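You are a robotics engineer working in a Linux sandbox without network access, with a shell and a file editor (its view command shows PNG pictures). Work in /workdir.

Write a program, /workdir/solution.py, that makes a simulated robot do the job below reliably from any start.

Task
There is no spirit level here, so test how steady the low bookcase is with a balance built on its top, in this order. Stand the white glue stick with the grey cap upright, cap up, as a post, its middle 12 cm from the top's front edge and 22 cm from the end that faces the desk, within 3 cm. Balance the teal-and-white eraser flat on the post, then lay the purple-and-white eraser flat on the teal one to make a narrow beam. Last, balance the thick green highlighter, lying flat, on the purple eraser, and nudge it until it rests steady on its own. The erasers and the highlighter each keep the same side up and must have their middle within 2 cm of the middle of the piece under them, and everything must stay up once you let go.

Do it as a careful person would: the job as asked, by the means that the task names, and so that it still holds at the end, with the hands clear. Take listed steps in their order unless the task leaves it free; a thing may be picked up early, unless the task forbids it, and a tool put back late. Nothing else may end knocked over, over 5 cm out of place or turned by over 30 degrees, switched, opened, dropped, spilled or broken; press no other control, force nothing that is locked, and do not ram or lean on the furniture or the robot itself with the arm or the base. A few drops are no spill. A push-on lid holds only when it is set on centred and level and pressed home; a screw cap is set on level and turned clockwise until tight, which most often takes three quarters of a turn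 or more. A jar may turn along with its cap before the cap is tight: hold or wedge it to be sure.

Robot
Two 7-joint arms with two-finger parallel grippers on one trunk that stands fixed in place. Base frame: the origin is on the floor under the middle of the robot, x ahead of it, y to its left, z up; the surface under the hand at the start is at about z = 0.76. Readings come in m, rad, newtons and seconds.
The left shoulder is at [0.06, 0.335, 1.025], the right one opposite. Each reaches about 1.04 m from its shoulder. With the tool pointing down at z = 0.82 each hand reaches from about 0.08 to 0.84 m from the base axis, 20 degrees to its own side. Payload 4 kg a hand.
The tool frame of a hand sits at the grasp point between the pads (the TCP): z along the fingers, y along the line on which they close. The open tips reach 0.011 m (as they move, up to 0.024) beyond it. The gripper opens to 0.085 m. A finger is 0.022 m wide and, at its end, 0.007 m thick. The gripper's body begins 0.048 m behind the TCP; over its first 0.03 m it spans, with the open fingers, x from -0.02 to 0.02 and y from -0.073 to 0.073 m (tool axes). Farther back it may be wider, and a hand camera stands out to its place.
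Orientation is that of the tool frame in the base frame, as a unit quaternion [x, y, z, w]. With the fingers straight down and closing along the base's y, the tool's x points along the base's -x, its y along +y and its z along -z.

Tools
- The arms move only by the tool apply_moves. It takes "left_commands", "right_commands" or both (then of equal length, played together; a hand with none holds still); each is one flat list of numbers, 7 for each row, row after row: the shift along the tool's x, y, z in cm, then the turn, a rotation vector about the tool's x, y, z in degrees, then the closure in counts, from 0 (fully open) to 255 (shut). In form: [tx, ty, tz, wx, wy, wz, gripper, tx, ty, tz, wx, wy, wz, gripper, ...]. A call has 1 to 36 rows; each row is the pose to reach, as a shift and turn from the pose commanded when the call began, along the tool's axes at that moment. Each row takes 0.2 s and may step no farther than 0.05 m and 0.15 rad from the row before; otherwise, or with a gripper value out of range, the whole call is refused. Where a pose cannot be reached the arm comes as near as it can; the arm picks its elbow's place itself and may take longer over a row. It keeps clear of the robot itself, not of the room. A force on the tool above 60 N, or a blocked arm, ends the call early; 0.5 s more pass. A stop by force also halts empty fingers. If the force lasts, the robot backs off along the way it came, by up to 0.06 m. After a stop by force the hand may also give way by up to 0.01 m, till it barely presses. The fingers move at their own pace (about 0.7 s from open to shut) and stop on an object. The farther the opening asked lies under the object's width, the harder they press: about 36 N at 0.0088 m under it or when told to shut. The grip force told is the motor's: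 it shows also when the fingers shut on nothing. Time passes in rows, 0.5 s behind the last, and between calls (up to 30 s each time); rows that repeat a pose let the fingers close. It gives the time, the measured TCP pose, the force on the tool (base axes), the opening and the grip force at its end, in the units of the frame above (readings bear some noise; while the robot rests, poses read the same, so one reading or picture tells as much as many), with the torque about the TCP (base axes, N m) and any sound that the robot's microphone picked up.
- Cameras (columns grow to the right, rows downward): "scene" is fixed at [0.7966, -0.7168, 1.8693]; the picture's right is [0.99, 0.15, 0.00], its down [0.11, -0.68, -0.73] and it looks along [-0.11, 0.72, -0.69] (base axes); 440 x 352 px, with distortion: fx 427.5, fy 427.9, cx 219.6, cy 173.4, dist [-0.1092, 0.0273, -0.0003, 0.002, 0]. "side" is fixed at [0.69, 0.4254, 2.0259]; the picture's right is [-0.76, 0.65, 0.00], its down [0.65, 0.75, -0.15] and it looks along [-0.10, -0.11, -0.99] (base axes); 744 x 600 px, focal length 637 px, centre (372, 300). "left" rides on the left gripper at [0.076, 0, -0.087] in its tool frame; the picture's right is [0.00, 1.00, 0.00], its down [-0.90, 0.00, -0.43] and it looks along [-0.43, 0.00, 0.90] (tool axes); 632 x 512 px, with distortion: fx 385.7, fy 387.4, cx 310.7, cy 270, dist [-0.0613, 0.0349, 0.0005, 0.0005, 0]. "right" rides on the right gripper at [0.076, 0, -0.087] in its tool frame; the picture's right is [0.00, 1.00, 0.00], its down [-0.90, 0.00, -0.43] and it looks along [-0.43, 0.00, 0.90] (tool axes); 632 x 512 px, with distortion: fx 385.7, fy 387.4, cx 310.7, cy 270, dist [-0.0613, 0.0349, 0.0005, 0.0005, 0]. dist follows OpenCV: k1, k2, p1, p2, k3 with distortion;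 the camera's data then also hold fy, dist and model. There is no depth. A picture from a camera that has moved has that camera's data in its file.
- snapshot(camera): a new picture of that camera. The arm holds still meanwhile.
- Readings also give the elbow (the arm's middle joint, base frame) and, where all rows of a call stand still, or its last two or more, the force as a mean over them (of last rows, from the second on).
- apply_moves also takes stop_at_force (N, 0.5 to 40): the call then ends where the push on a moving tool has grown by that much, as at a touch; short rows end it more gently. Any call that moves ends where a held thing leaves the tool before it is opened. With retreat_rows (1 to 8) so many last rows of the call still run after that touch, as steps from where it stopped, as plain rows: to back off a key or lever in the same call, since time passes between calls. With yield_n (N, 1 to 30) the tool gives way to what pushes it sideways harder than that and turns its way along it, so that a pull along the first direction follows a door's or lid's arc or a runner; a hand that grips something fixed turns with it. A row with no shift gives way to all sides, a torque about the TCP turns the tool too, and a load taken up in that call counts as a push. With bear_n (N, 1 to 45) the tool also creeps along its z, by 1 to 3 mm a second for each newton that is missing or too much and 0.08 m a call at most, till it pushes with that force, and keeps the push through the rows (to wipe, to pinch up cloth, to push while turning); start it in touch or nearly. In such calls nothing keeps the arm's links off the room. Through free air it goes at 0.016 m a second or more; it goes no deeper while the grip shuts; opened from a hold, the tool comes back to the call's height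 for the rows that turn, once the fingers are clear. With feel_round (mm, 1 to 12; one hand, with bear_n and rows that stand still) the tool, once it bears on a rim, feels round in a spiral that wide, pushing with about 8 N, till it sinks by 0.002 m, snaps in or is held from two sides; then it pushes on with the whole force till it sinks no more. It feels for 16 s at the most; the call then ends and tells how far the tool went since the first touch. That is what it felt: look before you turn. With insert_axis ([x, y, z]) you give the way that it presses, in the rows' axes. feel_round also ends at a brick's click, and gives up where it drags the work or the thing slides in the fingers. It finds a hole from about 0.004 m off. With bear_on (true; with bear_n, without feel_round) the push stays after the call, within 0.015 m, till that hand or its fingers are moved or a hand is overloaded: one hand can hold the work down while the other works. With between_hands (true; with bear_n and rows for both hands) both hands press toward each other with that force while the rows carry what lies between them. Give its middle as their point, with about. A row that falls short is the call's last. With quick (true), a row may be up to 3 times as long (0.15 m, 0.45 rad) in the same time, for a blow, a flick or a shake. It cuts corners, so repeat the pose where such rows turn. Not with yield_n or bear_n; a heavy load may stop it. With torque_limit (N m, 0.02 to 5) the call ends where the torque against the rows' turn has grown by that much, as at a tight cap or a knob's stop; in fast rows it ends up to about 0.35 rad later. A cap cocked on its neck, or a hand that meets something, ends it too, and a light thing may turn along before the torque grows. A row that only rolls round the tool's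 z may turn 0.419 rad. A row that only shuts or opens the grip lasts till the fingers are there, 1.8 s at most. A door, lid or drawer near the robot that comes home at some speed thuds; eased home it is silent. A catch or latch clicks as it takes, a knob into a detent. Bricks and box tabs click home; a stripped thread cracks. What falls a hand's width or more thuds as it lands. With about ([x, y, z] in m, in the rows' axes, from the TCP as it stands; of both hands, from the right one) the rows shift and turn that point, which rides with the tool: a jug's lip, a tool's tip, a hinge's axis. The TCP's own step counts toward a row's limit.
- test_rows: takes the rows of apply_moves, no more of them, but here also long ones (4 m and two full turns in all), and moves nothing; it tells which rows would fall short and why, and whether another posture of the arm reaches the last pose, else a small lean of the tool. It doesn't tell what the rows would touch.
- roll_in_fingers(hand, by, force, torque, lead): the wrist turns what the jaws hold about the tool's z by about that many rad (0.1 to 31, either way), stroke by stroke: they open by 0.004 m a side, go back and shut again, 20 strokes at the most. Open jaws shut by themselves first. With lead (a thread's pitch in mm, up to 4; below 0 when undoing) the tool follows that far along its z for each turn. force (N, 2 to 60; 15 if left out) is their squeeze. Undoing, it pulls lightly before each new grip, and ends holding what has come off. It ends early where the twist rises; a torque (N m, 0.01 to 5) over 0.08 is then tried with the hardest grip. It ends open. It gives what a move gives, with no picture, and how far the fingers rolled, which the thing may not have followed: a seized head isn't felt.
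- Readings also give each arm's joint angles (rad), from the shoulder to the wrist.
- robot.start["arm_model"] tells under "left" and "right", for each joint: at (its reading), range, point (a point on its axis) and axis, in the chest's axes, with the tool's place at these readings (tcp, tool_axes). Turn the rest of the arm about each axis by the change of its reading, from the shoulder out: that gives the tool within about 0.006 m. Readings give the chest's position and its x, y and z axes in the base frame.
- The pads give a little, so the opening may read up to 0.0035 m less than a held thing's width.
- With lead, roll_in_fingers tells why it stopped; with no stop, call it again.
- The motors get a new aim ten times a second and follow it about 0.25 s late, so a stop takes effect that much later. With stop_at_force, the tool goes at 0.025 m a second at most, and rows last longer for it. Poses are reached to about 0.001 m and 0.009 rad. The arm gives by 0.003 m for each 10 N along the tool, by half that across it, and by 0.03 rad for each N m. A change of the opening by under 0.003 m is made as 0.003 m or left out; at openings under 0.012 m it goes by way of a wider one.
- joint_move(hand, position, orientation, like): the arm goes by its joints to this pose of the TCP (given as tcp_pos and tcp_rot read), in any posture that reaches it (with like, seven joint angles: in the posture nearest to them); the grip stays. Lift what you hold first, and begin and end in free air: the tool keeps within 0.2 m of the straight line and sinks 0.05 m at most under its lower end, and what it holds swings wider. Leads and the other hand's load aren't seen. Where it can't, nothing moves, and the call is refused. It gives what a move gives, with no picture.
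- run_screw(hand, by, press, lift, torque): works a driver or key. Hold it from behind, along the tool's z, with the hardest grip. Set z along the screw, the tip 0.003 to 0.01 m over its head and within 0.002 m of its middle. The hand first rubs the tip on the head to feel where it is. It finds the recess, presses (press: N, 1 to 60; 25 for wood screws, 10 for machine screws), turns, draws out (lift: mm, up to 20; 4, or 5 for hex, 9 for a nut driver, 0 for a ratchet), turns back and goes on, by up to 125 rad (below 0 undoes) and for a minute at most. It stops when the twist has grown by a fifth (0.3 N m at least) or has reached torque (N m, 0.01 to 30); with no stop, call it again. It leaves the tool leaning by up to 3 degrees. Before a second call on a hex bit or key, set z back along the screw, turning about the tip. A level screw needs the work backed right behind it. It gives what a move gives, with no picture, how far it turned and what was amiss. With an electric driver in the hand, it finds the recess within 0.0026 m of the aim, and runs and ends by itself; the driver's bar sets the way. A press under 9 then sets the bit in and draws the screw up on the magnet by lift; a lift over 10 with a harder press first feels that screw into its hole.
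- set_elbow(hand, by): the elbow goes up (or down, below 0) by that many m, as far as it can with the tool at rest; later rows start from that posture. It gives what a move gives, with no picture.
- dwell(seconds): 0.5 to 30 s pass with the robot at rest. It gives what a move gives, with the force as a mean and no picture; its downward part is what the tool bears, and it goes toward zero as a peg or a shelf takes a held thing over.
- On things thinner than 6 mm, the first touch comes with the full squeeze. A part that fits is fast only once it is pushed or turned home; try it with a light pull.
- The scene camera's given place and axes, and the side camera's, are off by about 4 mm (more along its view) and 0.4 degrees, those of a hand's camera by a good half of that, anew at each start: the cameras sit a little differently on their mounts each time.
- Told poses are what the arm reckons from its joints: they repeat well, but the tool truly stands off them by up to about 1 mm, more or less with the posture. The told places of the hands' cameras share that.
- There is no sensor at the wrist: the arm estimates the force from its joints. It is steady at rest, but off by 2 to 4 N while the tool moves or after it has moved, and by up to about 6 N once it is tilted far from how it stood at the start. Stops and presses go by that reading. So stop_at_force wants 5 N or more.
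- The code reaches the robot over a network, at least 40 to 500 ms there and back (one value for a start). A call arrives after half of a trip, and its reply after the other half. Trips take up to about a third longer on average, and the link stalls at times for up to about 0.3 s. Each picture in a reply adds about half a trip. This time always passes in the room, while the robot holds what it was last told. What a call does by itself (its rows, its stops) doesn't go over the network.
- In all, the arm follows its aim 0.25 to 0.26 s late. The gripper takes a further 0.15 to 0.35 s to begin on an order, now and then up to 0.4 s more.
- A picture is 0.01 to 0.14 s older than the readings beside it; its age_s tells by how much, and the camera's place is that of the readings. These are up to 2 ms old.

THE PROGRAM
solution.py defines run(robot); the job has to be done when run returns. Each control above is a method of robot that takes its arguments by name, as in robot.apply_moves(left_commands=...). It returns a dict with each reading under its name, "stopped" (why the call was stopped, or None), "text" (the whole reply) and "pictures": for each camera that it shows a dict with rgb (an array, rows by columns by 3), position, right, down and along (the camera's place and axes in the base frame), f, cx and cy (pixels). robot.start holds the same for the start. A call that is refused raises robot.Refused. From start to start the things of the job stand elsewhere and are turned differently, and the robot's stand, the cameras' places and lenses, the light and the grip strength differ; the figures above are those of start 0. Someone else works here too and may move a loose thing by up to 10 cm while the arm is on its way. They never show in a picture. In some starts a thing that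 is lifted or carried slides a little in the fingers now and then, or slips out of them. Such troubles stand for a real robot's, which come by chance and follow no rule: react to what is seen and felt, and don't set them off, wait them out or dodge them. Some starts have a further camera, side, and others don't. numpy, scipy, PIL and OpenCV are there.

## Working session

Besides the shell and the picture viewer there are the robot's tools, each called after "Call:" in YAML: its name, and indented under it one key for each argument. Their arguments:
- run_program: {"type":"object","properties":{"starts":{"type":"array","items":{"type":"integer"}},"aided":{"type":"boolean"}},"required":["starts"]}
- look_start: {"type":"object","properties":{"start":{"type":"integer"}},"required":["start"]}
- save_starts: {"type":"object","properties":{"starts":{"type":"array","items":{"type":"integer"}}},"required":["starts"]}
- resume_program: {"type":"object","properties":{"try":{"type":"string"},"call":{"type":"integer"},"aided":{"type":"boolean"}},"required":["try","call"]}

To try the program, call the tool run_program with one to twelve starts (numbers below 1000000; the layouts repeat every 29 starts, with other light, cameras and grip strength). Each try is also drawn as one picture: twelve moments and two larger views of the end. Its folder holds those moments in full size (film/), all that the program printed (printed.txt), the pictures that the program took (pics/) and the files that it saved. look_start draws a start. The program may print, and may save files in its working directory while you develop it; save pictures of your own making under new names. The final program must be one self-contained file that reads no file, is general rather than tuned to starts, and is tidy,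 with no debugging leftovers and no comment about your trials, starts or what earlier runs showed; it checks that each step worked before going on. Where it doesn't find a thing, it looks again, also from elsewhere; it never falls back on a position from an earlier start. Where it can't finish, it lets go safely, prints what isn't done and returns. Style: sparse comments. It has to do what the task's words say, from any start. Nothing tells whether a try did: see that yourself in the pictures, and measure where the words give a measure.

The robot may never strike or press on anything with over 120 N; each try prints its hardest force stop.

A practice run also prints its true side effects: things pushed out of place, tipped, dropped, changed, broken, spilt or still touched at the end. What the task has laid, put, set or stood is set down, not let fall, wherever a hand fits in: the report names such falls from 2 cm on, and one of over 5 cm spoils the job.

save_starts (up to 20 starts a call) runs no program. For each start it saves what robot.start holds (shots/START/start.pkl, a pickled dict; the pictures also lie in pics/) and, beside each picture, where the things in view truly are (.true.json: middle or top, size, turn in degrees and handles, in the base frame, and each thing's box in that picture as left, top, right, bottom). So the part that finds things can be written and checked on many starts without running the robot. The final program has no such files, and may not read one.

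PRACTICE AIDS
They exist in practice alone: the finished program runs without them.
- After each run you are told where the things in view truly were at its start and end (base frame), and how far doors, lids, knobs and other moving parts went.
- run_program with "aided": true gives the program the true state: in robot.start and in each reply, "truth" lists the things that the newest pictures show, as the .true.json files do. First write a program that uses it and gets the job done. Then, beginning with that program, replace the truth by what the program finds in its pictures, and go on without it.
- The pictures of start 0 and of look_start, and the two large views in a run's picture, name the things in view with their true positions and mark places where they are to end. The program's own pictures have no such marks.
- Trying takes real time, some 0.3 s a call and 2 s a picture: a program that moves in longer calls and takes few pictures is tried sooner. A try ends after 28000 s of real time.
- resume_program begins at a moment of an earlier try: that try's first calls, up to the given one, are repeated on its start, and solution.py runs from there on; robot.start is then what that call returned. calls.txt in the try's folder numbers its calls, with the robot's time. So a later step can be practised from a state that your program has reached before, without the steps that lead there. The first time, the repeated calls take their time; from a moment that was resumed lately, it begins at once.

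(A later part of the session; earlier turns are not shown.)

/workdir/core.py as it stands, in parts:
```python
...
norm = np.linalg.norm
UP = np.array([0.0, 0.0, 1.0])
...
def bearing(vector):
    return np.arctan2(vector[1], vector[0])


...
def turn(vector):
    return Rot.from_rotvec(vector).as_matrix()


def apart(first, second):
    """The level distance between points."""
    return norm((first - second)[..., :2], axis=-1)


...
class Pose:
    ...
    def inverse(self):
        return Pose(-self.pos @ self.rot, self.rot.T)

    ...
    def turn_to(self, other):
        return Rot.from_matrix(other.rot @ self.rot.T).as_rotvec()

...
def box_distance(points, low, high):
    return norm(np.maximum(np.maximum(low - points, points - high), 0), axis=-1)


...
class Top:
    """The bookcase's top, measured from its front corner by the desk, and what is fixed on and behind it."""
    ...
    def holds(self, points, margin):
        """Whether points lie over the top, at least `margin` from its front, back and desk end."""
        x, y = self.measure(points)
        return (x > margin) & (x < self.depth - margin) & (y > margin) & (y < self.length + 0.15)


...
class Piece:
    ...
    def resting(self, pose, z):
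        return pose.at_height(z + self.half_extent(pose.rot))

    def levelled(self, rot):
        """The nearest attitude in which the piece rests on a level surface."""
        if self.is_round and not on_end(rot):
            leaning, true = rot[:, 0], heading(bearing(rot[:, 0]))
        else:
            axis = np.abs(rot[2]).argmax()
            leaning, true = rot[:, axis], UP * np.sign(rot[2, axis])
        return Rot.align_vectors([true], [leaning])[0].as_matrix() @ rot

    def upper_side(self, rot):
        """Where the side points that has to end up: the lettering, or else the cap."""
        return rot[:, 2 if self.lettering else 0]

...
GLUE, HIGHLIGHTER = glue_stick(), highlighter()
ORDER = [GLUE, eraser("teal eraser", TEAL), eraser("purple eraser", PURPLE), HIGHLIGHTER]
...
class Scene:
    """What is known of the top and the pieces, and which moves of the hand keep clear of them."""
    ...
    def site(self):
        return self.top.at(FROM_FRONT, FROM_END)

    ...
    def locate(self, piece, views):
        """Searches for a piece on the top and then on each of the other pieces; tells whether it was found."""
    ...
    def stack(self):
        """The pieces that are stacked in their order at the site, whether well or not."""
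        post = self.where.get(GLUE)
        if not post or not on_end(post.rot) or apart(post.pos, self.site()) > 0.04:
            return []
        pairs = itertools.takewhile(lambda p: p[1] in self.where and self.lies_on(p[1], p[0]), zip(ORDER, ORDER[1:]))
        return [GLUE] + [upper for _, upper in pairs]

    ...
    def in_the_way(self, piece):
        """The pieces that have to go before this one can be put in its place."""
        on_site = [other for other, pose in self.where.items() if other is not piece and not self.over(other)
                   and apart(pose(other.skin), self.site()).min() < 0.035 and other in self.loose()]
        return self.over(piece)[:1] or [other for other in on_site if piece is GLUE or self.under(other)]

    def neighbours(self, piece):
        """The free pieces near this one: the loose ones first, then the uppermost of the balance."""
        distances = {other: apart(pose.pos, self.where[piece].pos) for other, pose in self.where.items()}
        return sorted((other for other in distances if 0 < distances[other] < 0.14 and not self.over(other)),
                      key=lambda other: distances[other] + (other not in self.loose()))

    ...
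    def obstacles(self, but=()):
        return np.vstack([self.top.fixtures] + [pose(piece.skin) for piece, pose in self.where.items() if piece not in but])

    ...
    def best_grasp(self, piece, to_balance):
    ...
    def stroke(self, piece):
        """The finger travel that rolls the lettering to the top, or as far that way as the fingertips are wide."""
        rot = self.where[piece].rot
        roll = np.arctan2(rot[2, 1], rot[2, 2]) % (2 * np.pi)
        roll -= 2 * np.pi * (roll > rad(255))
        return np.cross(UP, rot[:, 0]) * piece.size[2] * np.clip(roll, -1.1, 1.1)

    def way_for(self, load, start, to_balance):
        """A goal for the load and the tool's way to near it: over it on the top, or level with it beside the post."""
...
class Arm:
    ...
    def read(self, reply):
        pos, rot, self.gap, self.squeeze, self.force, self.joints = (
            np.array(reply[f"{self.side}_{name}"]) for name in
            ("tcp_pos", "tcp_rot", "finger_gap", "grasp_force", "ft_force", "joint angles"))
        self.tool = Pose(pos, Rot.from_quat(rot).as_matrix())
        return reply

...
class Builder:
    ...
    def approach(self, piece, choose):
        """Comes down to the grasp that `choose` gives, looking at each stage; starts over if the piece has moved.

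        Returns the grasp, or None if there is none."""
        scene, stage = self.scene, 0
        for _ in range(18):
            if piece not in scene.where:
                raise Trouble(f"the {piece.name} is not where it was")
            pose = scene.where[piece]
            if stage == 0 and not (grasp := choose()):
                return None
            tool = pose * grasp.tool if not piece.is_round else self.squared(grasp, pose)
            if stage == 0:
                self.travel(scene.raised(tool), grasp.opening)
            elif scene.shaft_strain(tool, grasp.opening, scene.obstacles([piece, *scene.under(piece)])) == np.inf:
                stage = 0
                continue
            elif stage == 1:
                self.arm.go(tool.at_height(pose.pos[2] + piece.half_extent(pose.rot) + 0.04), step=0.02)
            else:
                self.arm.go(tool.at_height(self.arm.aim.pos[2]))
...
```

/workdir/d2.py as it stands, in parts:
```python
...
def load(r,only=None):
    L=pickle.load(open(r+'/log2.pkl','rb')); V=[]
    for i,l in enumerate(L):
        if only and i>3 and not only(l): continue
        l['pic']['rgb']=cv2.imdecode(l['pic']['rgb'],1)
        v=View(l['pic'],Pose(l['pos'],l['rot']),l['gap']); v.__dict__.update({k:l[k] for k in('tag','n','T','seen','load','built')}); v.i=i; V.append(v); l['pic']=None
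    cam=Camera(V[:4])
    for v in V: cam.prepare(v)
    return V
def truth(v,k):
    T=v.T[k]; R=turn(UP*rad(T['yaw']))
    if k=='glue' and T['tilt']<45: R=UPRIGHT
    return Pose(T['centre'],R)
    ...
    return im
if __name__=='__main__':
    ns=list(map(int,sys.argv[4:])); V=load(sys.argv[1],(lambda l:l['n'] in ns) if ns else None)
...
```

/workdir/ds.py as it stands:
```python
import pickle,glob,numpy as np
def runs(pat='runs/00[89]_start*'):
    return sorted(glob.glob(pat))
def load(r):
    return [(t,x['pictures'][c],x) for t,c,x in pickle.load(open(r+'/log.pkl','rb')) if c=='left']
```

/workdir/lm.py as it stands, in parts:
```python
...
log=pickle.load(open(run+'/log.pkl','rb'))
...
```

```bash
cd /workdir && sed -n '/^class Builder/,$p' core_v1.py
```

```text
class Builder:
    def __init__(self, robot):
        self.robot, self.arm = robot, Arm(robot, "left")
        self.camera = self.top = None
        self.where = {}
        self.built = 0
        self.load = self.grasp = self.held = None

    # Looking

    def look(self):
        view = View(self.robot.snapshot(camera="left")["pictures"]["left"], self.arm.tool, self.arm.gap)
        return self.camera.prepare(view) if self.camera else view

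    def survey(self):
        """Finds the top and the pieces from high above, widening the round of looks where needed."""
        idle = Arm(self.robot, "right")
        idle.move(Pose([0.30, -0.22, 1.22], idle.aim.rot))
        self.arm.unfold(Pose([0.48, 0.28, 1.24], tool_axes(0, rad(45))))
        rounds = [[(0.50, 0.25, 1.30, 0, 48), (0.58, 0.38, 1.20, -12, 45), (0.62, 0.20, 1.26, 0, 38), (0.58, 0.05, 1.20, 12, 45)],
                  [(0.50, -0.05, 1.32, -10, 42), (0.45, 0.20, 1.20, 0, 58), (0.50, 0.50, 1.32, 5, 42)]]
        views = []
        for stations in rounds:
            for x, y, z, azimuth, tilt in stations:
                self.arm.move(Pose([x, y, z], tool_axes(rad(azimuth), rad(tilt))))
                views.append(self.look())
            try:
                self.camera = Camera(views)
                self.top = Top([self.camera.prepare(view) for view in views])
                break
            except Trouble:
                if stations is rounds[-1]:
                    raise
        for piece in ORDER:
            self.note(piece, search(piece, views, self.top))

    def note(self, piece, pose):
        self.where.pop(piece, None)
        if pose:
            self.where[piece] = pose

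    def loose(self):
        return [piece for piece in ORDER[self.built:] if piece is not self.load]

    def bodies(self, pieces):
        return [piece.corners @ self.where[piece].rot.T + self.where[piece].pos for piece in pieces if piece in self.where]

    def refresh(self, view):
        """Follows the loose pieces in a new view; a piece that is plainly gone is forgotten."""
        for piece in self.loose():
            known = self.where.get(piece)
            nearer = [other for other in self.where if other is not piece and known
                      and self.where[other].pos[2] > known.pos[2] + 0.01]
            clear = view.without(self.bodies(nearer))
            in_view = piece.share_in(clear, known) if known else 0
            if in_view > 0.5:
                pose, support = piece.fit_resting([clear], known)
                if support > 0.6:
                    if in_view > 0.7:
                        self.where[piece] = pose.at_height(known.pos[2])
                    continue
            found = search(piece, [view.without(self.bodies(ORDER[:self.built]))], self.top)
            if found or in_view > 0.75 and support < 0.4:
                self.note(piece, found)

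    def find_missing(self):
        """Looks along the top, from in front and then from over it, till all loose pieces are found."""
        facing, views = bearing(self.top.axes[0]), []
        stations = [Pose(self.top.at(x, y, height), tool_axes(facing + rad(azimuth), rad(tilt)))
                    for x, height, azimuth, tilt in ((-0.08, 0.28, 0, 45), (0.03, 0.22, -20, 38), (-0.03, 0.22, 30, 50))
                    for y in np.arange(FROM_END, self.top.length + FROM_END, 0.15) % self.top.length]
        for station in stations:
            missing = [piece for piece in self.loose() if piece not in self.where]
            if not missing:
                return
            if self.strain(station, FULL_GAP) < np.inf:
                self.travel(station, FULL_GAP)
                views = [self.look().without(self.bodies(ORDER[:self.built]))] + views[:1]
                for piece in missing:
                    self.note(piece, search(piece, views[:1], self.top) or search(piece, views, self.top))

    # Keeping clear

    def obstacles(self, but=()):
        return np.vstack([self.top.fixtures] + [pose(piece.skin) for piece, pose in self.where.items() if piece not in but])

    def strain(self, tool, gap, points=None, laden=False):
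        """A cost for being near things or near the end of the arm's reach; infinite where the pose won't do."""
        reach = norm(tool([0, 0, -WRIST]) - SHOULDER)
        if reach > REACH:
            return np.inf
        points = self.obstacles() if points is None else points
        boxes, local = hand_boxes(gap), tool.inverse()(points)
        local[:, 1] = np.abs(local[:, 1])
        room = box_distance(local[:, None], boxes[:, 0], boxes[:, 1]).min(initial=1)
        corners = tool([(x, side * box[1, 1], z) for box in boxes for x in box[:, 0] for side in (1, -1) for z in box[:, 2]])
        bulky = corners[16:][self.top.holds(corners[16:], -0.03)]
        room = min(room, self.top.depth - self.top.measure(corners)[0].max(), (bulky[:, 2] - self.top.z).min(initial=1))
        if laden:
            half = self.load.size / 2
            room = min(room, box_distance((tool * self.held).inverse()(points), -half, half).min(initial=1))
        return np.inf if room < 0.002 else 60 * max(0, 0.018 - room) + 10 * max(0, reach - 0.67)

    def way_strain(self, poses, gap, points, laden=False):
        worst = 0
        for first, second in zip(poses, poses[1:]):
            for pose in first.way_to(second, 0.015, 0.2):
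                worst = max(worst, self.strain(pose, gap, points, laden))
                if worst == np.inf:
                    return worst
        return worst

    def raised(self, pose):
        return pose.at_height(max(pose.pos[2], self.top.z + TRAVEL_HEIGHT))

    def shaft_strain(self, tool, gap, but):
        """The strain of coming down to this pose from the travel height."""
        return self.way_strain([self.raised(tool), tool], gap, self.obstacles(but))

    def go(self, goal, **options):
        if not self.arm.move(goal, **options):
            raise Trouble("the hand was stopped on its way")

    def rise(self):
        if self.arm.aim.pos[2] < self.top.z + TRAVEL_HEIGHT - 0.003:
            self.go(self.raised(self.arm.aim), step=0.015)

    def travel(self, goal, opening):
        """Takes the empty hand up and over to a high pose, by way of the room in front if need be."""
        self.rise()
        self.arm.opening = opening
        if self.way_strain([self.arm.aim, goal], opening, self.obstacles()) > 0.6:
            self.go(self.rest_pose())
        self.go(goal)

    def rest_pose(self):
        return Pose(self.top.at(-0.1, FROM_END, 0.26), tool_axes(bearing(self.top.axes[0]), rad(55)))

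    # Taking

    def pick(self, piece):
        """Comes down in stages, looking at each; starts over from above whenever the piece has moved."""
        but = ORDER[:self.built] + [piece] if self.on_tower(piece) else [piece]
        stage = 0
        for _ in range(16):
            if piece not in self.where:
                raise Trouble(f"the {piece.name} is not where it was")
            pose = self.where[piece]
            if stage == 0:
                grasp = cheapest(grasps(piece, pose), lambda g: g.cost, lambda g: self.shaft_strain(pose * g.tool, g.opening, but))
                if not grasp:
                    raise Trouble(f"there is no room to take the {piece.name}")
            tool = pose * grasp.tool
            if stage == 0:
                self.travel(self.raised(tool), grasp.opening)
            elif self.shaft_strain(tool, grasp.opening, but) == np.inf:
                stage = 0
                continue
            elif stage == 1:
                self.go(tool.at_height(pose.pos[2] + piece.half_height(pose) + 0.04), step=0.02)
            else:
                self.go(tool.at_height(self.arm.aim.pos[2]))
                if not self.arm.move(tool, step=0.006, guard=7):
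                    self.rise()
                    stage = 0
            view = self.look()
            self.refresh(view)
            now = self.where.get(piece)
            if not now or norm(now.pos - pose.pos) > (0.006, 0.005, 0.003)[stage] or norm(now.turn_to(pose)) > 0.2:
                stage = 0
            elif stage < 2:
                stage += 1
            else:
                return self.grip(piece, grasp, view)
        raise Trouble(f"the {piece.name} did not keep still")

    def on_tower(self, piece):
        pose = self.where[piece]
        return pose.pos[2] - piece.half_height(pose) > self.top.z + 0.05

    def grip(self, piece, grasp, view):
        pose, support = piece.fit_resting([view], self.where[piece])
        if support < 0.45:
            raise Trouble(f"the {piece.name} is not between the fingers")
        if piece is GLUE and abs(pose.rot[2, 0]) > 0.7:
            self.top.z = pose.pos[2] - piece.half_height(pose)
        else:
            pose = self.where[piece]
        self.arm.jaws(grasp.width - 0.005, 6)
        if abs(self.arm.gap - grasp.width) > 0.003:
            self.arm.jaws(grasp.opening, 4)
            raise Trouble(f"the fingers missed the {piece.name}")
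        self.load, self.grasp, self.held = piece, grasp, view.tool.inverse() * pose
        self.held.pos[1], self.held_support = 0, 0
        del self.where[piece]
        self.check_load()

    def check_load(self):
        """Checks that the load is still in the fingers and measures how it sits there."""
        piece = self.load
        if self.arm.gap < self.grasp.width - 0.0035:
            self.load = None
            self.arm.wait(1.5)
            raise Trouble(f"the {piece.name} slipped out of the fingers")
        view = self.look()
        axes, before = turn(azimuth_of(view.tool) * UP), view.tool * self.held
        doubts = (0.003, 0.001, 0.003 if piece is GLUE else 0.001), (0.005, 0.05 if piece.is_round else 0.02, 0.02), axes
        pose, support = piece.fit([view], before, *doubts)
        if support < 0.92 * self.held_support:
            drops = np.arange(-0.032, 0.005, 0.004) if piece is GLUE else (0, -0.003)
            for ahead, up in itertools.product(np.arange(-0.015, 0.0271, 0.003), drops):
                other, backing = piece.fit([view], before.shifted(axes @ [ahead, 0, up]), *doubts)
                if backing - 2 * norm(other.pos - before.pos) > support - 2 * norm(pose.pos - before.pos):
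                    pose, support = other, backing
        if support < 0.35:
            raise Trouble(f"the {piece.name} can't be made out in the fingers")
        pose = Pose(pose.pos if norm(pose.pos - before.pos) > 0.0015 else before.pos,
                    pose.rot if norm(before.turn_to(pose)) > rad(2.5) else before.rot)
        self.held, self.held_support = view.tool.inverse() * pose, min(max(support, self.held_support), 0.95)
        return view

    # Carrying and setting down

    def tool_for(self, pose):
        return pose * self.held.inverse()

    def carry(self, goal):
        """Takes the load to a pose as low over the top as the things on the way allow."""
        for _ in range(6):
            start, load = self.arm.aim, self.arm.aim * self.held
            lowest = start.pos[2] + max(0, self.top.z + 0.02 - load.pos[2] + self.load.half_height(load))
            end, points = self.tool_for(goal), self.obstacles()
            height = cheapest(lowest + np.array([0, 0.015, 0.04, 0.08, 0.11, 0.14]), lambda z: 6 * (z - lowest),
                              lambda z: self.way_strain([start.at_height(z), end.at_height(z)], self.arm.gap, points, True))
            if not height:
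                raise Trouble(f"there is no way to carry the {self.load.name}")
            if height > start.pos[2] + 0.004:
                self.arm.move(start.at_height(height), step=0.008)
            elif norm(end.pos[:2] - start.pos[:2]) > 0.005 or norm(start.turn_to(end)) > 0.05:
                if not self.arm.move(end.at_height(start.pos[2]), step=0.012, swing=0.08, guard=9):
                    self.check_load()
                    self.arm.move(self.arm.aim.shifted(0.012 * UP), step=0.008)
            elif self.arm.move(end, step=0.012):
                return self.check_load()
            self.check_load()
        raise Trouble(f"the {self.load.name} could not be carried")

    def best_place(self, options, but=()):
        """Of (pose, cost) options for the load, the pose that suits the arm best."""
        def awkwardness(option):
            tool = self.tool_for(option[0])
            return option[1] + 0.3 * abs(wrapped(azimuth_of(tool) - bearing(tool.pos - SHOULDER)))

        def crowding(option):
            tool = self.tool_for(option[0])
            return (self.shaft_strain(tool, self.grasp.width + 0.012, but)
                    + self.strain(tool, self.grasp.width, self.obstacles(but), True))

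        best = cheapest(options, awkwardness, crowding)
        if not best:
            raise Trouble(f"there is no room to set the {self.load.name} down")
        return best[0]

    def set_down(self, goal, but=()):
        """Lowers the load onto the goal from just over it and lets go, nudging it till it rests on its own."""
        piece, grasp = self.load, self.grasp
        for _ in range(5):
            for _ in range(4):
                self.arm.move(self.tool_for(goal).shifted(0.005 * UP), step=0.005, swing=0.05)
                pose = self.check_load().tool * self.held
                if norm(pose.pos - goal.pos - 0.005 * UP) < 0.0025 and norm(pose.turn_to(goal)) < rad(3):
                    break
            touched = self.arm.lower_to_touch(0.013)
            pose = self.check_load().tool * self.held
            if not touched:
                raise Trouble(f"the {piece.name} found nothing to rest on")
            if norm((pose.pos - goal.pos)[:2]) > 0.003 or norm(pose.turn_to(goal)) > rad(4):
                continue
            self.arm.jaws(grasp.width + 0.006, 10)
            self.where[piece] = pose
            drift = self.watch(piece)
            if drift is None or norm(drift) < 0.0012:
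                break
            goal = goal.shifted(-0.0015 * drift / norm(drift))
            self.arm.jaws(grasp.width - 0.005, 8)
            del self.where[piece]
        else:
            raise Trouble(f"the {piece.name} would not rest steady")
        self.load = None
        wide = self.shaft_strain(self.arm.aim, grasp.width + 0.03, [*but, piece]) < 0.6
        self.arm.jaws(grasp.width + (0.03 if wide else 0.012), 4)
        self.go(self.arm.aim.shifted(0.06 * UP), step=0.01)

    def watch(self, piece):
        """How far a piece creeps between the parted fingers, or None if it is no longer seen there."""
        poses = []
        for seconds in (0, 2.5) if piece is HIGHLIGHTER else (0,):
            if seconds:
                self.arm.wait(seconds)
            pose, support = piece.fit_resting([self.look()], self.where[piece])
            if support < 0.4:
                return None
            poses.append(pose)
        drift = (poses[-1].pos - self.where[piece].pos) + 2 * (poses[-1].pos - poses[0].pos)
        sideways = self.arm.aim.rot[:, 1]
        return sideways * (drift @ sideways) if piece is HIGHLIGHTER else np.zeros(3)

    def set_aside(self):
        """Sets the load down on a free spot of the top, the way it was taken up."""
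        piece, pose = self.load, self.arm.aim * self.held
        axis = np.abs(pose.rot[2]).argmax()
        level = Pose([0, 0, 0], turn(np.cross(pose.rot[:, axis] * np.sign(pose.rot[2, axis]), UP)) @ pose.rot)
        spots = lattice(self.top.at(0.08, 0.08, piece.half_height(level)), *0.035 * self.top.axes, (4, 12)).reshape(-1, 3)
        spots = spots[norm((spots - self.top.at(FROM_FRONT, FROM_END))[:, :2], axis=1) > 0.12]
        goal = self.best_place([(Pose(spot, turn(yaw * UP) @ level.rot), 2 * norm(spot - pose.pos))
                                for spot in spots for yaw in rad([0, -40, 40, -80, 80])])
        self.carry(goal.shifted(0.02 * UP))
        self.set_down(goal)

    # The balance

    def stand_post(self):
        site = self.top.at(FROM_FRONT, FROM_END, GLUE.size[0] / 2)
        shifts = [np.zeros(3)] + [0.015 * heading(a) for a in rad(np.arange(0, 360, 45))]
        goal = self.best_place([(Pose(site + shift, turn(yaw * UP) @ UPRIGHT), 20 * norm(shift))
                                for shift in shifts for yaw in rad(np.arange(0, 360, 15))])
        self.carry(goal.shifted(0.02 * UP))
        self.set_down(goal)

    def seat(self, piece, yaw):
        """The pose in which a piece lies on the tower as built so far, over the post's middle."""
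        height = GLUE.size[0] / 2 + sum(below.size[2] for below in ORDER[1:self.built]) + piece.size[2] / 2
        return Pose(self.where[GLUE].pos + height * UP, turn(yaw * UP))

    def stack(self, piece):
        tower = ORDER[:self.built]
        # A beam at 45 degrees to the arm lets the hand come along it or across it.
        if self.built == 1:
            yaws = bearing(self.where[GLUE].pos - SHOULDER) + rad([45, 135, 225, 315])
        else:
            yaws = bearing(self.where[tower[-1]].rot[:, 0]) + rad([90, 270] if piece is HIGHLIGHTER else [0, 180])
        if norm((self.arm.aim * self.held).pos - self.seat(piece, 0).pos) > 0.03:
            self.check_support(self.carry(self.waiting_place(piece)))
        now = bearing((self.arm.aim * self.held).rot[:, 0])
        goal = self.best_place([(self.seat(piece, yaw), 0.1 * abs(wrapped(yaw - now))) for yaw in yaws], tower)
        over = goal.shifted(0.015 * UP)
        self.arm.move(self.tool_for(Pose([*(self.arm.aim * self.held).pos[:2], over.pos[2]], over.rot)), step=0.01, swing=0.1)
        self.check_load()
        self.arm.move(self.tool_for(over), step=0.012)
        self.check_load()
        self.set_down(goal, tower)

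    def waiting_place(self, piece):
        """A place beside the tower and well inside the top, where the load rises and the tower is in view."""
        load, over = self.arm.aim * self.held, self.seat(piece, 0).pos + 0.015 * UP
        outward, options = bearing(over - SHOULDER), []
        for side, distance in itertools.product(rad(np.arange(-100, 101, 20)), (0.085, 0.11)):
            spot = over - distance * heading(outward + side)
            azimuth = outward + np.clip(side, -rad(45), rad(45))
            pose = Pose(spot, turn((azimuth - azimuth_of(self.arm.aim)) * UP) @ np.eye(3) @ self.level(load))
            inset = min(*self.top.measure(spot), 0.11)
            low = self.tool_for(pose).at_height(self.top.z + 0.04)
            crowding = min(self.way_strain([low, self.tool_for(pose)], self.arm.gap, self.obstacles(), True), 1)
            options.append((pose, 3 * norm((spot - load.pos)[:2]) - 12 * inset + 2 * distance + crowding))
        return self.best_place(options)

    @staticmethod
    def level(pose):
        return turn(bearing(pose.rot[:, 0]) * UP)

    def fit_tower(self, views, level):
        piece = ORDER[level]
        return piece.fit_resting([view.without(self.bodies(ORDER[level + 1:self.built])) for view in views], self.where[piece])

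    def check_support(self, view):
        view = view.without([(view.tool * self.held)(self.load.corners)])
        upper = ORDER[self.built - 1]
        pose, support = self.fit_tower([view], self.built - 1)
        if upper.share_in(view, self.where[upper]) > 0.5 and (support < 0.4 or norm(pose.pos - self.where[upper].pos) > 0.005):
            raise Trouble(f"the {upper.name} is no longer in its place")

    def inspect(self):
        """Looks at the tower from above and from the side, and keeps as built only what stands as it should."""
        if not self.built:
            return
        post = self.where[GLUE].pos
        outward = bearing(post - SHOULDER)
        views = []
        for back, tilt in ((0.04, 40), (0.12, 68)):
            self.travel(Pose([*(post - back * heading(outward))[:2], self.top.z + TRAVEL_HEIGHT], tool_axes(outward, rad(tilt))), FULL_GAP)
            views.append(self.look())
        fits = [self.fit_tower(views, level) for level in range(self.built)]
        standing = max([level + 1 for level, (_, support) in enumerate(fits) if support > 0.5], default=0)
        for level, (pose, support) in enumerate(fits):
            if level >= standing or support > 0.5:
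                self.note(ORDER[level], pose if level < standing else None)
        self.built = standing
        if standing:
            self.top.z = self.where[GLUE].pos[2] - GLUE.size[0] / 2
            limit = 0.024 if standing == 1 else 0.006
            if self.offset(standing - 1) > limit:
                self.built -= 1
        self.refresh(views[0])

    def offset(self, level):
        base = self.where[ORDER[level - 1]].pos if level else self.top.at(FROM_FRONT, FROM_END)
        return norm((self.where[ORDER[level]].pos - base)[:2])

    def add_piece(self):
        piece = ORDER[self.built]
        self.find_missing()
        if piece not in self.where:
            raise Trouble(f"the {piece.name} is nowhere to be seen")
        if piece is GLUE:
            site = self.top.at(FROM_FRONT, FROM_END)
            for other in ORDER[1:]:
                if other in self.where and norm((self.where[other](other.skin) - site)[:, :2], axis=1).min() < 0.04:
                    self.pick(other)
                    self.set_aside()
        self.pick(piece)
        if piece is GLUE:
            self.stand_post()
        else:
            self.stack(piece)
        self.built += 1

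    def free_hand(self):
        """Sets down whatever is held, on a free spot or else right below."""
        if not self.load:
            return
        self.where.pop(self.load, None)
        self.arm.jaws(self.grasp.width - 0.005)
        try:
            self.check_load()
            self.set_aside()
        except Trouble:
            if self.load:
                self.arm.move(self.arm.aim.at_height(self.top.z + 0.02), step=0.005, guard=5)
                self.arm.jaws(self.grasp.width + 0.012, 10)
                self.load = None

    def build(self):
        self.survey()
        for _ in range(14):
            try:
                try:
                    self.add_piece()
                except Trouble as trouble:
                    print(f"Trying again: {trouble}.")
                    self.free_hand()
                self.inspect()
                if self.built == len(ORDER):
                    self.arm.wait(3)
                    self.inspect()
            except Trouble as trouble:
                print(f"Trying again: {trouble}.")
            if self.built == len(ORDER):
                return

    def withdraw(self):
        if self.top:
            self.free_hand()
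            self.travel(self.rest_pose(), FULL_GAP)

    def report(self):
        for level, piece in enumerate(ORDER):
            if level >= self.built:
                print(f"Not done: the {piece.name} is not in its place.")
            elif level:
                print(f"The {piece.name} lies {1000 * self.offset(level):.0f} mm off the middle of the {ORDER[level - 1].name}.")
            else:
                x, y = self.top.measure(self.where[piece].pos)
                print(f"The {piece.name} stands {100 * x:.1f} cm from the front edge and {100 * y:.1f} cm from the desk end.")


def run(robot):
    builder = Builder(robot)
    for step in (builder.build, builder.withdraw):
        try:
            step()
        except (Trouble, robot.Refused) as trouble:
            print(f"Stopped: {trouble}.")
    builder.report()
```

```bash
cd /workdir && mkdir -p old && mv part?.py t[0-9]*.py aided1.py base.py ds.py dv.py lm.py vis.py vis0.py old/ 2>/dev/null; python - <<'E'
s=open('core.py').read()
def rep(a,b,n=1):
    global s
    assert s.count(a)==n,(a,s.count(a))
    s=s.replace(a,b)
rep('''def apart(first, second):''','''def aligning(first, second):
    """The shortest turn from one direction to another."""
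    axis = np.cross(first, second)
    return turn(axis / (norm(axis) + 1e-12) * np.arctan2(norm(axis), first @ second))


def apart(first, second):''')
rep('''        return Rot.align_vectors([true], [leaning])[0].as_matrix() @ rot
''','''        return aligning(leaning, true) @ rot
''')
rep('''            if stage == 0 and not (grasp := choose()):
                return None
            tool = pose * grasp.tool if not piece.is_round else self.squared(grasp, pose)
''','''            if stage == 0:
                planned, grasp = pose.rot, choose()
                if not grasp:
                    return None
            tool = Pose(pose.pos, aligning(planned[:, 0], pose.rot[:, 0]) @ planned) * grasp.tool
''')
open('core.py','w').write(s)
E
cat > dbg.py <<'E'


# ---- development wrapper (not part of the final program) ----
import pickle, time, traceback
_run = run
_KEY = {'glue stick': 'glue', 'teal eraser': 'teal', 'purple eraser': 'purple', 'highlighter': 'hl'}
class _Spy:
    def __init__(self, robot):
        self.robot, self.start, self.Refused = robot, robot.start, robot.Refused
        self.T = {'teal': dict(centre=[0.73, 0.38, 0.906]), 'purple': dict(centre=[0.74, 0.03, 0.906])}
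        self.seen = set(); self.log = []; self.b = None; self.lines = []; self.n = 0; self.clock = 0
        self.hook(robot.start)
    def say(self, *a, loud=False):
        s = '[%d %.0fs] ' % (self.n, self.clock) + ' '.join(str(np.round(x, 4)) if isinstance(x, (np.ndarray, float)) else str(x) for x in a)
        self.lines.append(s)
        if loud: print(s)
    def held(self):
        return _KEY[self.b.load.piece.name] if self.b and self.b.load else None
    def hook(self, r):
        self.clock = r.get('clock', self.clock)
        if 'truth' not in r: return
        T, new = self.T, {}
        er = [t for t in r['truth'] if t['name'] == 'eraser']
        if len(er) == 2: new['teal'], new['purple'] = er
        elif len(er) == 1: new[min(('teal', 'purple'), key=lambda n: norm(np.subtract(T[n]['centre'], er[0]['centre'])))] = er[0]
        for t in r['truth']:
            if t['name'] == 'glue stick': new['glue'] = t
            if t['name'] == 'highlighter': new['hl'] = t
        for n, t in new.items():
            if n != self.held() and n in T and norm(np.subtract(T[n]['centre'], t['centre'])) > 0.003:
                self.say('MOVED', n, T[n]['centre'], t['centre'], t['yaw'], t['tilt'], 'tcp', self.b.arm.tool.pos if self.b else 0)
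            T[n] = t
        self.seen = set(new)
    def __getattr__(self, name):
        f = getattr(self.robot, name)
        def call(**kw):
            r = f(**kw); self.n += 1; self.hook(r)
            if r.get('stopped'): self.say('STOP', r['stopped'][:90], np.array(r.get('left_tcp_pos', 0)), np.array(r.get('left_ft_force', 0)))
            if name == 'joint_move': self.say('UNFOLD')
            if name == 'snapshot':
                st = [f.name for f in traceback.extract_stack() if not f.name.endswith('2')][:-2]
                a = self.b.arm; sc = self.b.scene
                self.log.append(dict(tag='/'.join(st[-2:]), n=self.n, pic=r['pictures']['left'], pos=a.tool.pos, rot=a.tool.rot, gap=a.gap, T=dict(self.T), seen=set(self.seen),
                                     load=self.held(), built=sc.built if sc else 0, where={_KEY[p.name]: (q.pos, q.rot) for p, q in sc.where.items()} if sc else {},
                                     held=self.b.load and (self.b.load.held.pos, self.b.load.held.rot), z=sc and sc.top.z))
            return r
        return call
def _desc(piece, q):
    return '%s(%.3f %.3f %.3f yaw %.0f up %.0f)' % (_KEY[piece.name], *q.pos, np.degrees(bearing(q.rot[:, 0])), np.degrees(np.arccos(np.clip(piece.upper_side(q.rot)[2], -1, 1))))
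def _tdesc(t):
    return '(%.3f %.3f %.3f az %.0f tilt %.0f)' % (*t.pos, np.degrees(bearing(t.rot[:, 2])), np.degrees(np.arccos(-t.rot[2, 2])))
def run(robot, main=None):
    spy = _Spy(robot); aided = 'truth' in robot.start
    def err(piece, pose):
        k = _KEY[piece.name]
        return np.round(1000 * (pose.pos - spy.T[k]['centre']), 1) if aided and k in spy.seen else None
    def wrap(cls, name, after, before=None):
        f = getattr(cls, name)
        def g2(self, *a, **k):
            x = before(self, *a) if before else None
            t = time.process_time()
            try: r = f(self, *a, **k)
            except Trouble as e:
                if not getattr(e, 'said', 0): spy.say('TROUBLE', name, e); e.said = 1
                raise
            spy.cpu = round(time.process_time() - t, 1)
            after(self, r, x, *a)
            return r
        setattr(cls, name, g2)
    wrap(Builder, '__init__', lambda s, r, x, *a: setattr(spy, 'b', s))
    def held(s, v, old):
        L = s.load
        spy.say('HELD', L.piece.name, 'err', err(L.piece, v.tool * L.held), 'slide', np.round(1000 * (L.held.pos - old.pos), 1), round(np.degrees(norm(old.turn_to(L.held))), 1), 'gap', round(1000 * float(s.arm.gap), 1), 'cpu', spy.cpu)
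    wrap(Builder, 'check_load', held, lambda s: s.load.held)
    wrap(Builder, 'grip', lambda s, r, x, g: spy.say('GRIP', _desc(g.piece, s.arm.tool * g.held), 'err', err(g.piece, s.arm.tool * g.held), 'sup', round(g.support, 2), 'gap', round(1000 * float(s.arm.gap), 1), 'J', np.round(s.arm.joints, 1)))
    wrap(Builder, 'feel_top', lambda s, r, x: spy.say('TOP', x, s.scene.top.z), lambda s: s.scene.top.z)
    wrap(Builder, 'watch', lambda s, r, x, p, q: spy.say('WATCH', p.name, r * 1000))
    wrap(Builder, 'let_go', lambda s, r, x: spy.say('LETGO', x, 'J', np.round(s.arm.joints, 1)), lambda s: s.load.piece in s.scene.where and _desc(s.load.piece, s.scene.where[s.load.piece]))
    for name in ('approach', 'deliver', 'set_down', 'travel', 'advance', 'survey', 'inspect', 'roll_back'): wrap(Builder, name, lambda *a: 0)
    def loose(s, r, x, v):
        spy.say('LOOSE', *['%s%s' % (_desc(p, s.where[p]), '' if err(p, s.where[p]) is None else err(p, s.where[p])) if p in s.where else 'MISSING ' + p.name for p in s.loose()], 'cpu', spy.cpu)
    wrap(Scene, 'refresh', loose)
    wrap(Scene, 'review', lambda s, r, x, v: spy.say('REVIEW', s.built, *['%s%s' % (_desc(p, s.where[p]), '' if err(p, s.where[p]) is None else err(p, s.where[p])) for p in s.stack()]))
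    wrap(Scene, 'best_grasp', lambda s, g, x, p, b: spy.say('GRASP', p.name, b, g and _tdesc(s.where[p] * g.tool), g and round(np.degrees(g.skew)), g and round(1000 * g.opening), 'cpu', spy.cpu))
    wrap(Scene, 'best_stroke', lambda s, g, x, p: spy.say('STROKE', g and _tdesc(s.where[p] * g.tool), s.stroke(p)))
    wrap(Scene, 'way_for', lambda s, r, x, L, st, b: spy.say('WAY', _desc(L.piece, r[0]), *[_tdesc(t) for t in r[1][1:]], 'cpu', spy.cpu))
    wrap(Arm, 'lower_to_touch', lambda s, r, z, d: spy.say('TOUCH', r, round(1000 * (z - s.tool.pos[2]), 1), s.force), lambda s, d: s.tool.pos[2])
    wrap(Arm, 'play', lambda s, r, x, rows: r or spy.say('SHORT', _tdesc(s.tool), 'for', _tdesc(rows[-1][0]), 'J', np.round(s.joints, 1)))
    try: (main or _run)(spy)
    finally:
        spy.say('END', 'cpu', round(time.process_time()), loud=True)
        open('dbg.txt', 'w').write('\n'.join(spy.lines) + '\n')
        for l in spy.log:
            l['pic'] = dict(l['pic']); l['pic']['rgb'] = cv2.imencode('.png', l['pic']['rgb'])[1]
        pickle.dump(spy.log, open('log2.pkl', 'wb'))
E
sed -i 's/R=UPRIGHT/R=turn([0,-np.pi\/2,0])/' d2.py
sed -i "s/v.__dict__.update({k:l\[k\] for k in('tag','n','T','seen','load','built')})/v.__dict__.update({k:l.get(k) for k in('tag','n','T','seen','load','built','where','held','z')})/" d2.py
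cat > p1.py <<'E'
from d2 import *
import time
def tdesc(t): return '(%.3f %.3f %.3f az %.0f tilt %.0f)' % (*t.pos, np.degrees(bearing(t.rot[:, 2])), np.degrees(np.arccos(-t.rot[2, 2])))
def desc(piece, q):
    return '%s(%.3f %.3f %.3f yaw %.0f up %.0f)' % (KEY[piece.name], *q.pos, np.degrees(bearing(q.rot[:, 0])), np.degrees(np.arccos(np.clip(piece.upper_side(q.rot)[2], -1, 1))))
def scene_of(run):
    V=load(run,lambda l:False); sc=Scene(Top(V[:4]))
    for p in ORDER: sc.locate(p,V[:4])
    return sc
def transfer(sc,p,bal,loud=True):
    t=time.time(); g=sc.best_grasp(p,bal); t1=time.time()
    if not g:
        if loud: print('  no grasp',p.name,bal,round(t1-t,1))
        return False
    tool=sc.where[p]*g.tool
    pose=tool*g.held
    old=sc.where.pop(p); sc.built=min(sc.built,ORDER.index(p))
    try: goal,way=sc.way_for(g,tool,bal)
    except Trouble as e:
        print('  !!',e,desc(p,old),tdesc(tool)); sc.where[p]=old; raise
    if loud: print('  ',desc(p,old),'grasp',tdesc(tool),'skew %.0f open %.0f'%(np.degrees(g.skew),1000*g.opening),'->',desc(p,goal),tdesc(goal*g.held.inverse()),'via',tdesc(way[2]),tdesc(way[4]),'t %.1f %.1f'%(t1-t,time.time()-t1))
    sc.where[p]=goal
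    if bal: sc.built+=1
    return True
def plan(sc,loud=True):
    for k in range(14):
        if sc.built==4: return k
        p=ORDER[sc.built]; bl=sc.in_the_way(p)
        if not bl and transfer(sc,p,True,loud): continue
        if not any(transfer(sc,o,False,loud) for o in bl or [p,*sc.neighbours(p)]): print('STUCK'); return -1
    return 99
if __name__=='__main__':
    for r in sys.argv[1:]:
        t=time.time(); sc=scene_of('runs/'+r); print(r,round(time.time()-t,1),sc.top.z,len(sc.top.fixtures)); print(plan(sc))
E
python p1.py 011_start1 011_start3
```

```text
011_start1 9.3 0.9015000000000002 1949
   glue(0.691 0.309 0.950 yaw 5 up 0) grasp (0.688 0.310 0.957 az -32 tilt 40) skew 0 open 55 -> glue(0.797 0.203 0.950 yaw 22 up 0) (0.794 0.204 0.957 az -15 tilt 40) via (0.741 0.257 0.977 az -24 tilt 40) (0.794 0.204 0.977 az -15 tilt 40) t 0.2 0.0
   teal(0.729 0.381 0.907 yaw -91 up 0) grasp (0.723 0.381 0.925 az -1 tilt 40) skew 0 open 85 -> teal(0.797 0.203 1.004 yaw -55 up 0) (0.792 0.200 1.022 az 35 tilt 40) via (0.749 0.342 0.985 az 17 tilt 40) (0.774 0.303 1.042 az 35 tilt 40) t 0.1 0.1
   purple(0.740 0.031 0.907 yaw 0 up 0) grasp (0.730 0.031 0.930 az 0 tilt 40) skew 0 open 52 -> purple(0.797 0.203 1.016 yaw -55 up 0) (0.792 0.211 1.039 az -55 tilt 40) via (0.721 0.156 0.965 az -27 tilt 40) (0.752 0.280 1.059 az -55 tilt 40) t 0.0 0.2
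   hl(0.779 0.102 0.910 yaw 0 up 0) grasp (0.770 0.102 0.930 az 0 tilt 40) skew 0 open 47 -> hl(0.797 0.203 1.030 yaw 35 up 0) (0.789 0.198 1.050 az 35 tilt 40) via (0.772 0.110 0.950 az 17 tilt 40) (0.775 0.119 1.070 az 35 tilt 40) t 0.0 0.1
4
011_start3 9.7 0.8980000000000002 1896
   glue(0.892 0.397 0.947 yaw -13 up 0) grasp (0.889 0.393 0.952 az 49 tilt 60) skew 0 open 55 -> glue(0.798 0.198 0.947 yaw -32 up 0) (0.794 0.196 0.952 az 30 tilt 60) via (0.842 0.295 0.972 az 40 tilt 60) (0.794 0.196 0.972 az 30 tilt 60) t 0.1 0.2
   teal(0.732 0.380 0.904 yaw -91 up 0) grasp (0.726 0.380 0.922 az -1 tilt 40) skew 0 open 85 -> teal(0.798 0.198 1.001 yaw -56 up 0) (0.793 0.195 1.019 az 34 tilt 40) via (0.750 0.339 0.982 az 17 tilt 40) (0.775 0.298 1.039 az 34 tilt 40) t 0.1 0.1
   purple(0.741 0.028 0.904 yaw 0 up 0) grasp (0.732 0.028 0.927 az 0 tilt 40) skew 0 open 52 -> purple(0.798 0.198 1.012 yaw -56 up 0) (0.793 0.206 1.035 az -56 tilt 40) via (0.722 0.152 0.962 az -28 tilt 40) (0.753 0.275 1.055 az -56 tilt 40) t 0.0 0.2
   hl(0.781 0.098 0.907 yaw -0 up 0) grasp (0.772 0.099 0.927 az -0 tilt 40) skew 0 open 47 -> hl(0.798 0.198 1.027 yaw 34 up 0) (0.790 0.193 1.047 az 34 tilt 40) via (0.774 0.106 0.947 az 17 tilt 40) (0.776 0.114 1.067 az 34 tilt 40) t 0.0 0.1
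4
```

```bash
cd /workdir && cat > p2.py <<'E'
from p1 import *
import os, copy
if not os.path.exists('sc.pkl'):
    sc=scene_of('runs/011_start1'); pickle.dump((sc.top,[(sc.where[p].pos,sc.where[p].rot) for p in ORDER]),open('sc.pkl','wb'))
top,W=pickle.load(open('sc.pkl','rb'))
def fresh():
    sc=Scene(top); sc.where={p:Pose(*w) for p,w in zip(ORDER,W)}; return sc
def free(sc,p,pose,gap=0.002):
    pts=sc.obstacles([p]); pts=pts[pts[:,2]<top.z+0.1]
    h=p.size/2
    return box_distance(pose.inverse()(pts),-h,h).min()>gap and top.holds(pose(p.skin),0.002).all() and apart(pose.pos,np.array([0.845,0.58,0]))>0.11
def scatter(sc,p,rng,rot,mid,sd):
    while 1:
        pose=p.resting(Pose([*(mid[:2]+rng.normal(0,sd,2)),0],turn(rng.uniform(0,7)*UP)@rot),top.z)
        if free(sc,p,pose): sc.where[p]=pose; return
def case(kind,seed):
    rng=np.random.default_rng(seed); sc=fresh(); site=sc.site()
    if kind=='stand':
        while 1:
            pose=GLUE.resting(Pose([rng.uniform(0.70,0.96),rng.uniform(0.01,0.73),0],turn([0,-np.pi/2,0])),top.z)
            if free(sc,GLUE,pose,0.012): sc.where[GLUE]=pose; return sc
    if kind=='lie': scatter(sc,GLUE,rng,np.eye(3),site,0.07); return sc
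    if kind=='capdown': scatter(sc,GLUE,rng,turn([0,np.pi/2,0]),site,0.07); return sc
    k={'teal':1,'purple':2,'hl':3}[kind.split('_')[0]]
    for _ in range(k): transfer(sc,ORDER[sc.built],True,False)
    roll={'up':0,'edge':np.pi/2,'down':np.pi}[kind.split('_')[1]]
    scatter(sc,ORDER[k],rng,turn([roll,0,0]),site+[-0.02,0,0],0.07); return sc
if __name__=='__main__':
    if len(sys.argv)>2 and sys.argv[2].isdigit(): print(plan(case(sys.argv[1],int(sys.argv[2]))))
    else:
        for kind in sys.argv[1:]:
            res=[]; t=time.time()
            for seed in range(30):
                try: res.append(plan(case(kind,seed),False))
                except Trouble: res.append(-2)
            print(kind,res,round(time.time()-t))
E
python p2.py stand 0 | tail -1; (python p2.py stand lie capdown teal_up teal_edge > o1.txt 2>&1 & python p2.py teal_down purple_up purple_edge purple_down hl_up > o2.txt 2>&1; wait); grep -v STUCK o1.txt o2.txt | cut -c1-200
```

```text
4
Still running in the background as job /tmp/bash_jobs.1000/b5d8b509b52a (pid 4128).
```

```bash
cd /workdir; ls /tmp/bash_jobs.1000/b5d8b509b52a; ps aux | grep p2.py | head; cat o1.txt o2.txt | cut -c1-200 | tail -40
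```

```text
pid
rc
stderr
stdout
waiter
agent     4258  0.0  0.0   4320  2688 ?        S    00:25   0:00 grep p2.py
STUCK
STUCK
STUCK
STUCK
stand [4, -1, 4, 4, 4, 4, 4, 4, -1, 4, 4, 4, 4, 4, 4, 4, 4, 4, -1, 4, 4, -1, 4, 4, 4, 4, 4, 4, 4, 4] 18
lie [99, 99, 99, 4, 99, 4, 4, 99, 99, 4, 99, 4, 99, 99, 4, 4, 99, 4, 4, 4, 99, 99, 99, 99, 4, 4, 4, 99, 4, 4] 336
capdown [99, 99, 99, 99, 99, 99, 99, 99, 99, 99, 99, 99, 99, 99, 99, 99, 99, 99, 99, 99, 99, 99, 99, 99, 99, 99, 99, 99, 99, 99] 388
STUCK
  !! there is no way to carry the teal eraser teal(0.854 0.227 0.907 yaw -136 up 0) (0.842 0.215 0.926 az 44 tilt 58)
teal_up [3, 3, -1, 3, 3, 3, 3, 3, 3, 3, 99, 3, 3, 3, 3, 3, 3, -2, 3, 3, 3, 3, 3, 99, 99, 99, 99, 3, 3, 3] 26
STUCK
teal_edge [5, 6, -1, 5, 5, 5, 5, 5, 5, 4, 99, 4, 6, 5, 5, 5, 5, 8, 5, 6, 5, 4, 5, 99, 99, 99, 99, 6, 5, 4] 81
STUCK
  !! there is no way to carry the teal eraser teal(0.854 0.227 0.907 yaw -136 up 180) (0.842 0.215 0.926 az 44 tilt 58)
teal_down [7, 6, -1, 7, 6, 7, 7, 7, 6, 6, 99, 6, 6, 7, 7, 6, 6, -2, 7, 6, 6, 6, 6, 99, 99, 99, 99, 6, 6, 6] 139
purple_up [2, 99, 99, 2, 2, 2, 2, 2, 2, 2, 99, 2, 2, 2, 2, 2, 2, 99, 2, 2, 2, 99, 2, 99, 99, 99, 99, 99, 2, 2] 46
purple_edge [4, 99, 99, 4, 4, 4, 4, 4, 4, 3, 99, 3, 5, 4, 4, 4, 4, 99, 4, 5, 4, 99, 4, 99, 99, 99, 99, 99, 4, 4] 88
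purple_down [6, 99, 99, 6, 5, 6, 6, 6, 6, 5, 99, 5, 5, 6, 6, 5, 5, 99, 6, 5, 5, 99, 5, 99, 99, 99, 99, 99, 5, 6] 131
  !! there is no way to carry the highlighter hl(0.757 0.156 0.910 yaw -64 up 0) (0.729 0.214 0.927 az -64 tilt 58)
  !! there is no way to carry the highlighter hl(0.750 0.146 0.910 yaw -65 up 0) (0.723 0.204 0.927 az -65 tilt 58)
hl_up [1, 99, 99, -2, 1, 1, 1, 1, 1, 1, 1, 99, 1, 1, 99, 1, 1, -2, 1, 1, 1, 1, 1, 99, 99, 99, 1, 99, 1, 1] 44
```

```bash
cd /workdir && for a in "stand 1" "stand 8" "lie 0" "lie 1" "teal_up 2" "teal_up 10" "teal_up 23" "purple_up 1" "hl_up 1"; do echo "== $a"; timeout 100 python p2.py $a 2>&1 | head -5 | sed 's/ via.* t / t /' | cut -c1-230; done
```

```text
== stand 1
  no grasp glue stick True 0.0
  no grasp glue stick False 0.0
STUCK
-1
== stand 8
  no grasp glue stick True 0.0
  no grasp glue stick False 0.0
STUCK
-1
== lie 0
  no grasp glue stick True 0.9
   glue(0.806 0.194 0.914 yaw 16 up 90) grasp (0.797 0.191 0.930 az 16 tilt 40) skew 0 open 55 -> glue(0.826 0.308 0.914 yaw 45 up 90) (0.820 0.302 0.930 az 45 tilt 40) t 0.7 0.0
  no grasp glue stick True 0.7
   glue(0.826 0.308 0.914 yaw 45 up 90) grasp (0.817 0.299 0.928 az 45 tilt 50) skew 0 open 55 -> glue(0.791 0.308 0.914 yaw 60 up 90) (0.785 0.296 0.928 az 60 tilt 50) t 0.9 0.0
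  no grasp glue stick True 0.6
== lie 1
  no grasp glue stick True 0.3
   glue(0.821 0.261 0.914 yaw 58 up 90) grasp (0.812 0.251 0.928 az 44 tilt 50) skew -14 open 63 -> glue(0.791 0.308 0.914 yaw 60 up 90) (0.785 0.296 0.928 az 60 tilt 50) t 0.3 0.1
  no grasp glue stick True 0.7
   glue(0.791 0.308 0.914 yaw 60 up 90) grasp (0.783 0.293 0.926 az 60 tilt 58) skew 0 open 55 -> glue(0.791 0.308 0.914 yaw 60 up 90) (0.783 0.293 0.926 az 60 tilt 58) t 0.8 0.0
  no grasp glue stick True 0.7
== teal_up 2
  no grasp teal eraser True 0.0
  no grasp teal eraser False 0.0
   hl(0.779 0.102 0.910 yaw 0 up 0) grasp (0.770 0.102 0.930 az 0 tilt 40) skew 0 open 47 -> hl(0.756 0.308 0.910 yaw 15 up 0) (0.747 0.305 0.930 az 15 tilt 40) t 0.1 0.2
  no grasp teal eraser True 0.0
  no grasp teal eraser False 0.0
== teal_up 10
  no grasp teal eraser True 0.0
  no grasp teal eraser False 0.0
   glue(0.797 0.203 0.950 yaw 22 up 0) grasp (0.794 0.204 0.957 az -10 tilt 40) skew 0 open 55 -> glue(0.756 0.343 0.950 yaw 18 up 0) (0.753 0.344 0.957 az -15 tilt 40) t 0.0 0.1
   glue(0.756 0.343 0.950 yaw 18 up 0) grasp (0.753 0.344 0.957 az -14 tilt 40) skew 0 open 55 -> glue(0.797 0.203 0.950 yaw 17 up 0) (0.794 0.204 0.957 az -15 tilt 40) t 0.1 0.1
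  no grasp teal eraser True 0.0
== teal_up 23
  no grasp teal eraser True 0.0
  no grasp teal eraser False 0.0
   glue(0.797 0.203 0.950 yaw 22 up 0) grasp (0.794 0.204 0.957 az -10 tilt 40) skew 0 open 55 -> glue(0.756 0.343 0.950 yaw 18 up 0) (0.753 0.344 0.957 az -15 tilt 40) t 0.0 0.0
   glue(0.756 0.343 0.950 yaw 18 up 0) grasp (0.753 0.344 0.957 az -14 tilt 40) skew 0 open 55 -> glue(0.797 0.203 0.950 yaw 17 up 0) (0.794 0.204 0.957 az -15 tilt 40) t 0.1 0.0
  no grasp teal eraser True 0.0
== purple_up 1
  no grasp purple eraser True 0.0
  no grasp purple eraser False 0.0
   teal(0.797 0.203 1.004 yaw -55 up 0) grasp (0.789 0.198 1.022 az 35 tilt 50) skew 0 open 85 -> teal(0.756 0.343 0.907 yaw -60 up 0) (0.748 0.338 0.925 az 30 tilt 50) t 0.2 0.1
   teal(0.756 0.343 0.907 yaw -60 up 0) grasp (0.751 0.340 0.925 az 30 tilt 40) skew 0 open 85 -> teal(0.797 0.203 1.004 yaw -55 up 0) (0.792 0.200 1.022 az 35 tilt 40) t 0.0 0.1
  no grasp purple eraser True 0.0
== hl_up 1
  no grasp highlighter True 0.0
  no grasp highlighter False 0.0
   purple(0.797 0.203 1.016 yaw -55 up 0) grasp (0.789 0.198 1.033 az 35 tilt 50) skew 0 open 85 -> purple(0.758 0.063 0.907 yaw -90 up 0) (0.748 0.063 0.925 az -0 tilt 50) t 0.1 0.1
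   purple(0.758 0.063 0.907 yaw -90 up 0) grasp (0.752 0.063 0.925 az -0 tilt 40) skew 0 open 85 -> purple(0.797 0.203 1.016 yaw -55 up 0) (0.792 0.200 1.034 az 35 tilt 40) t 0.0 0.1
  no grasp highlighter True 0.0
```

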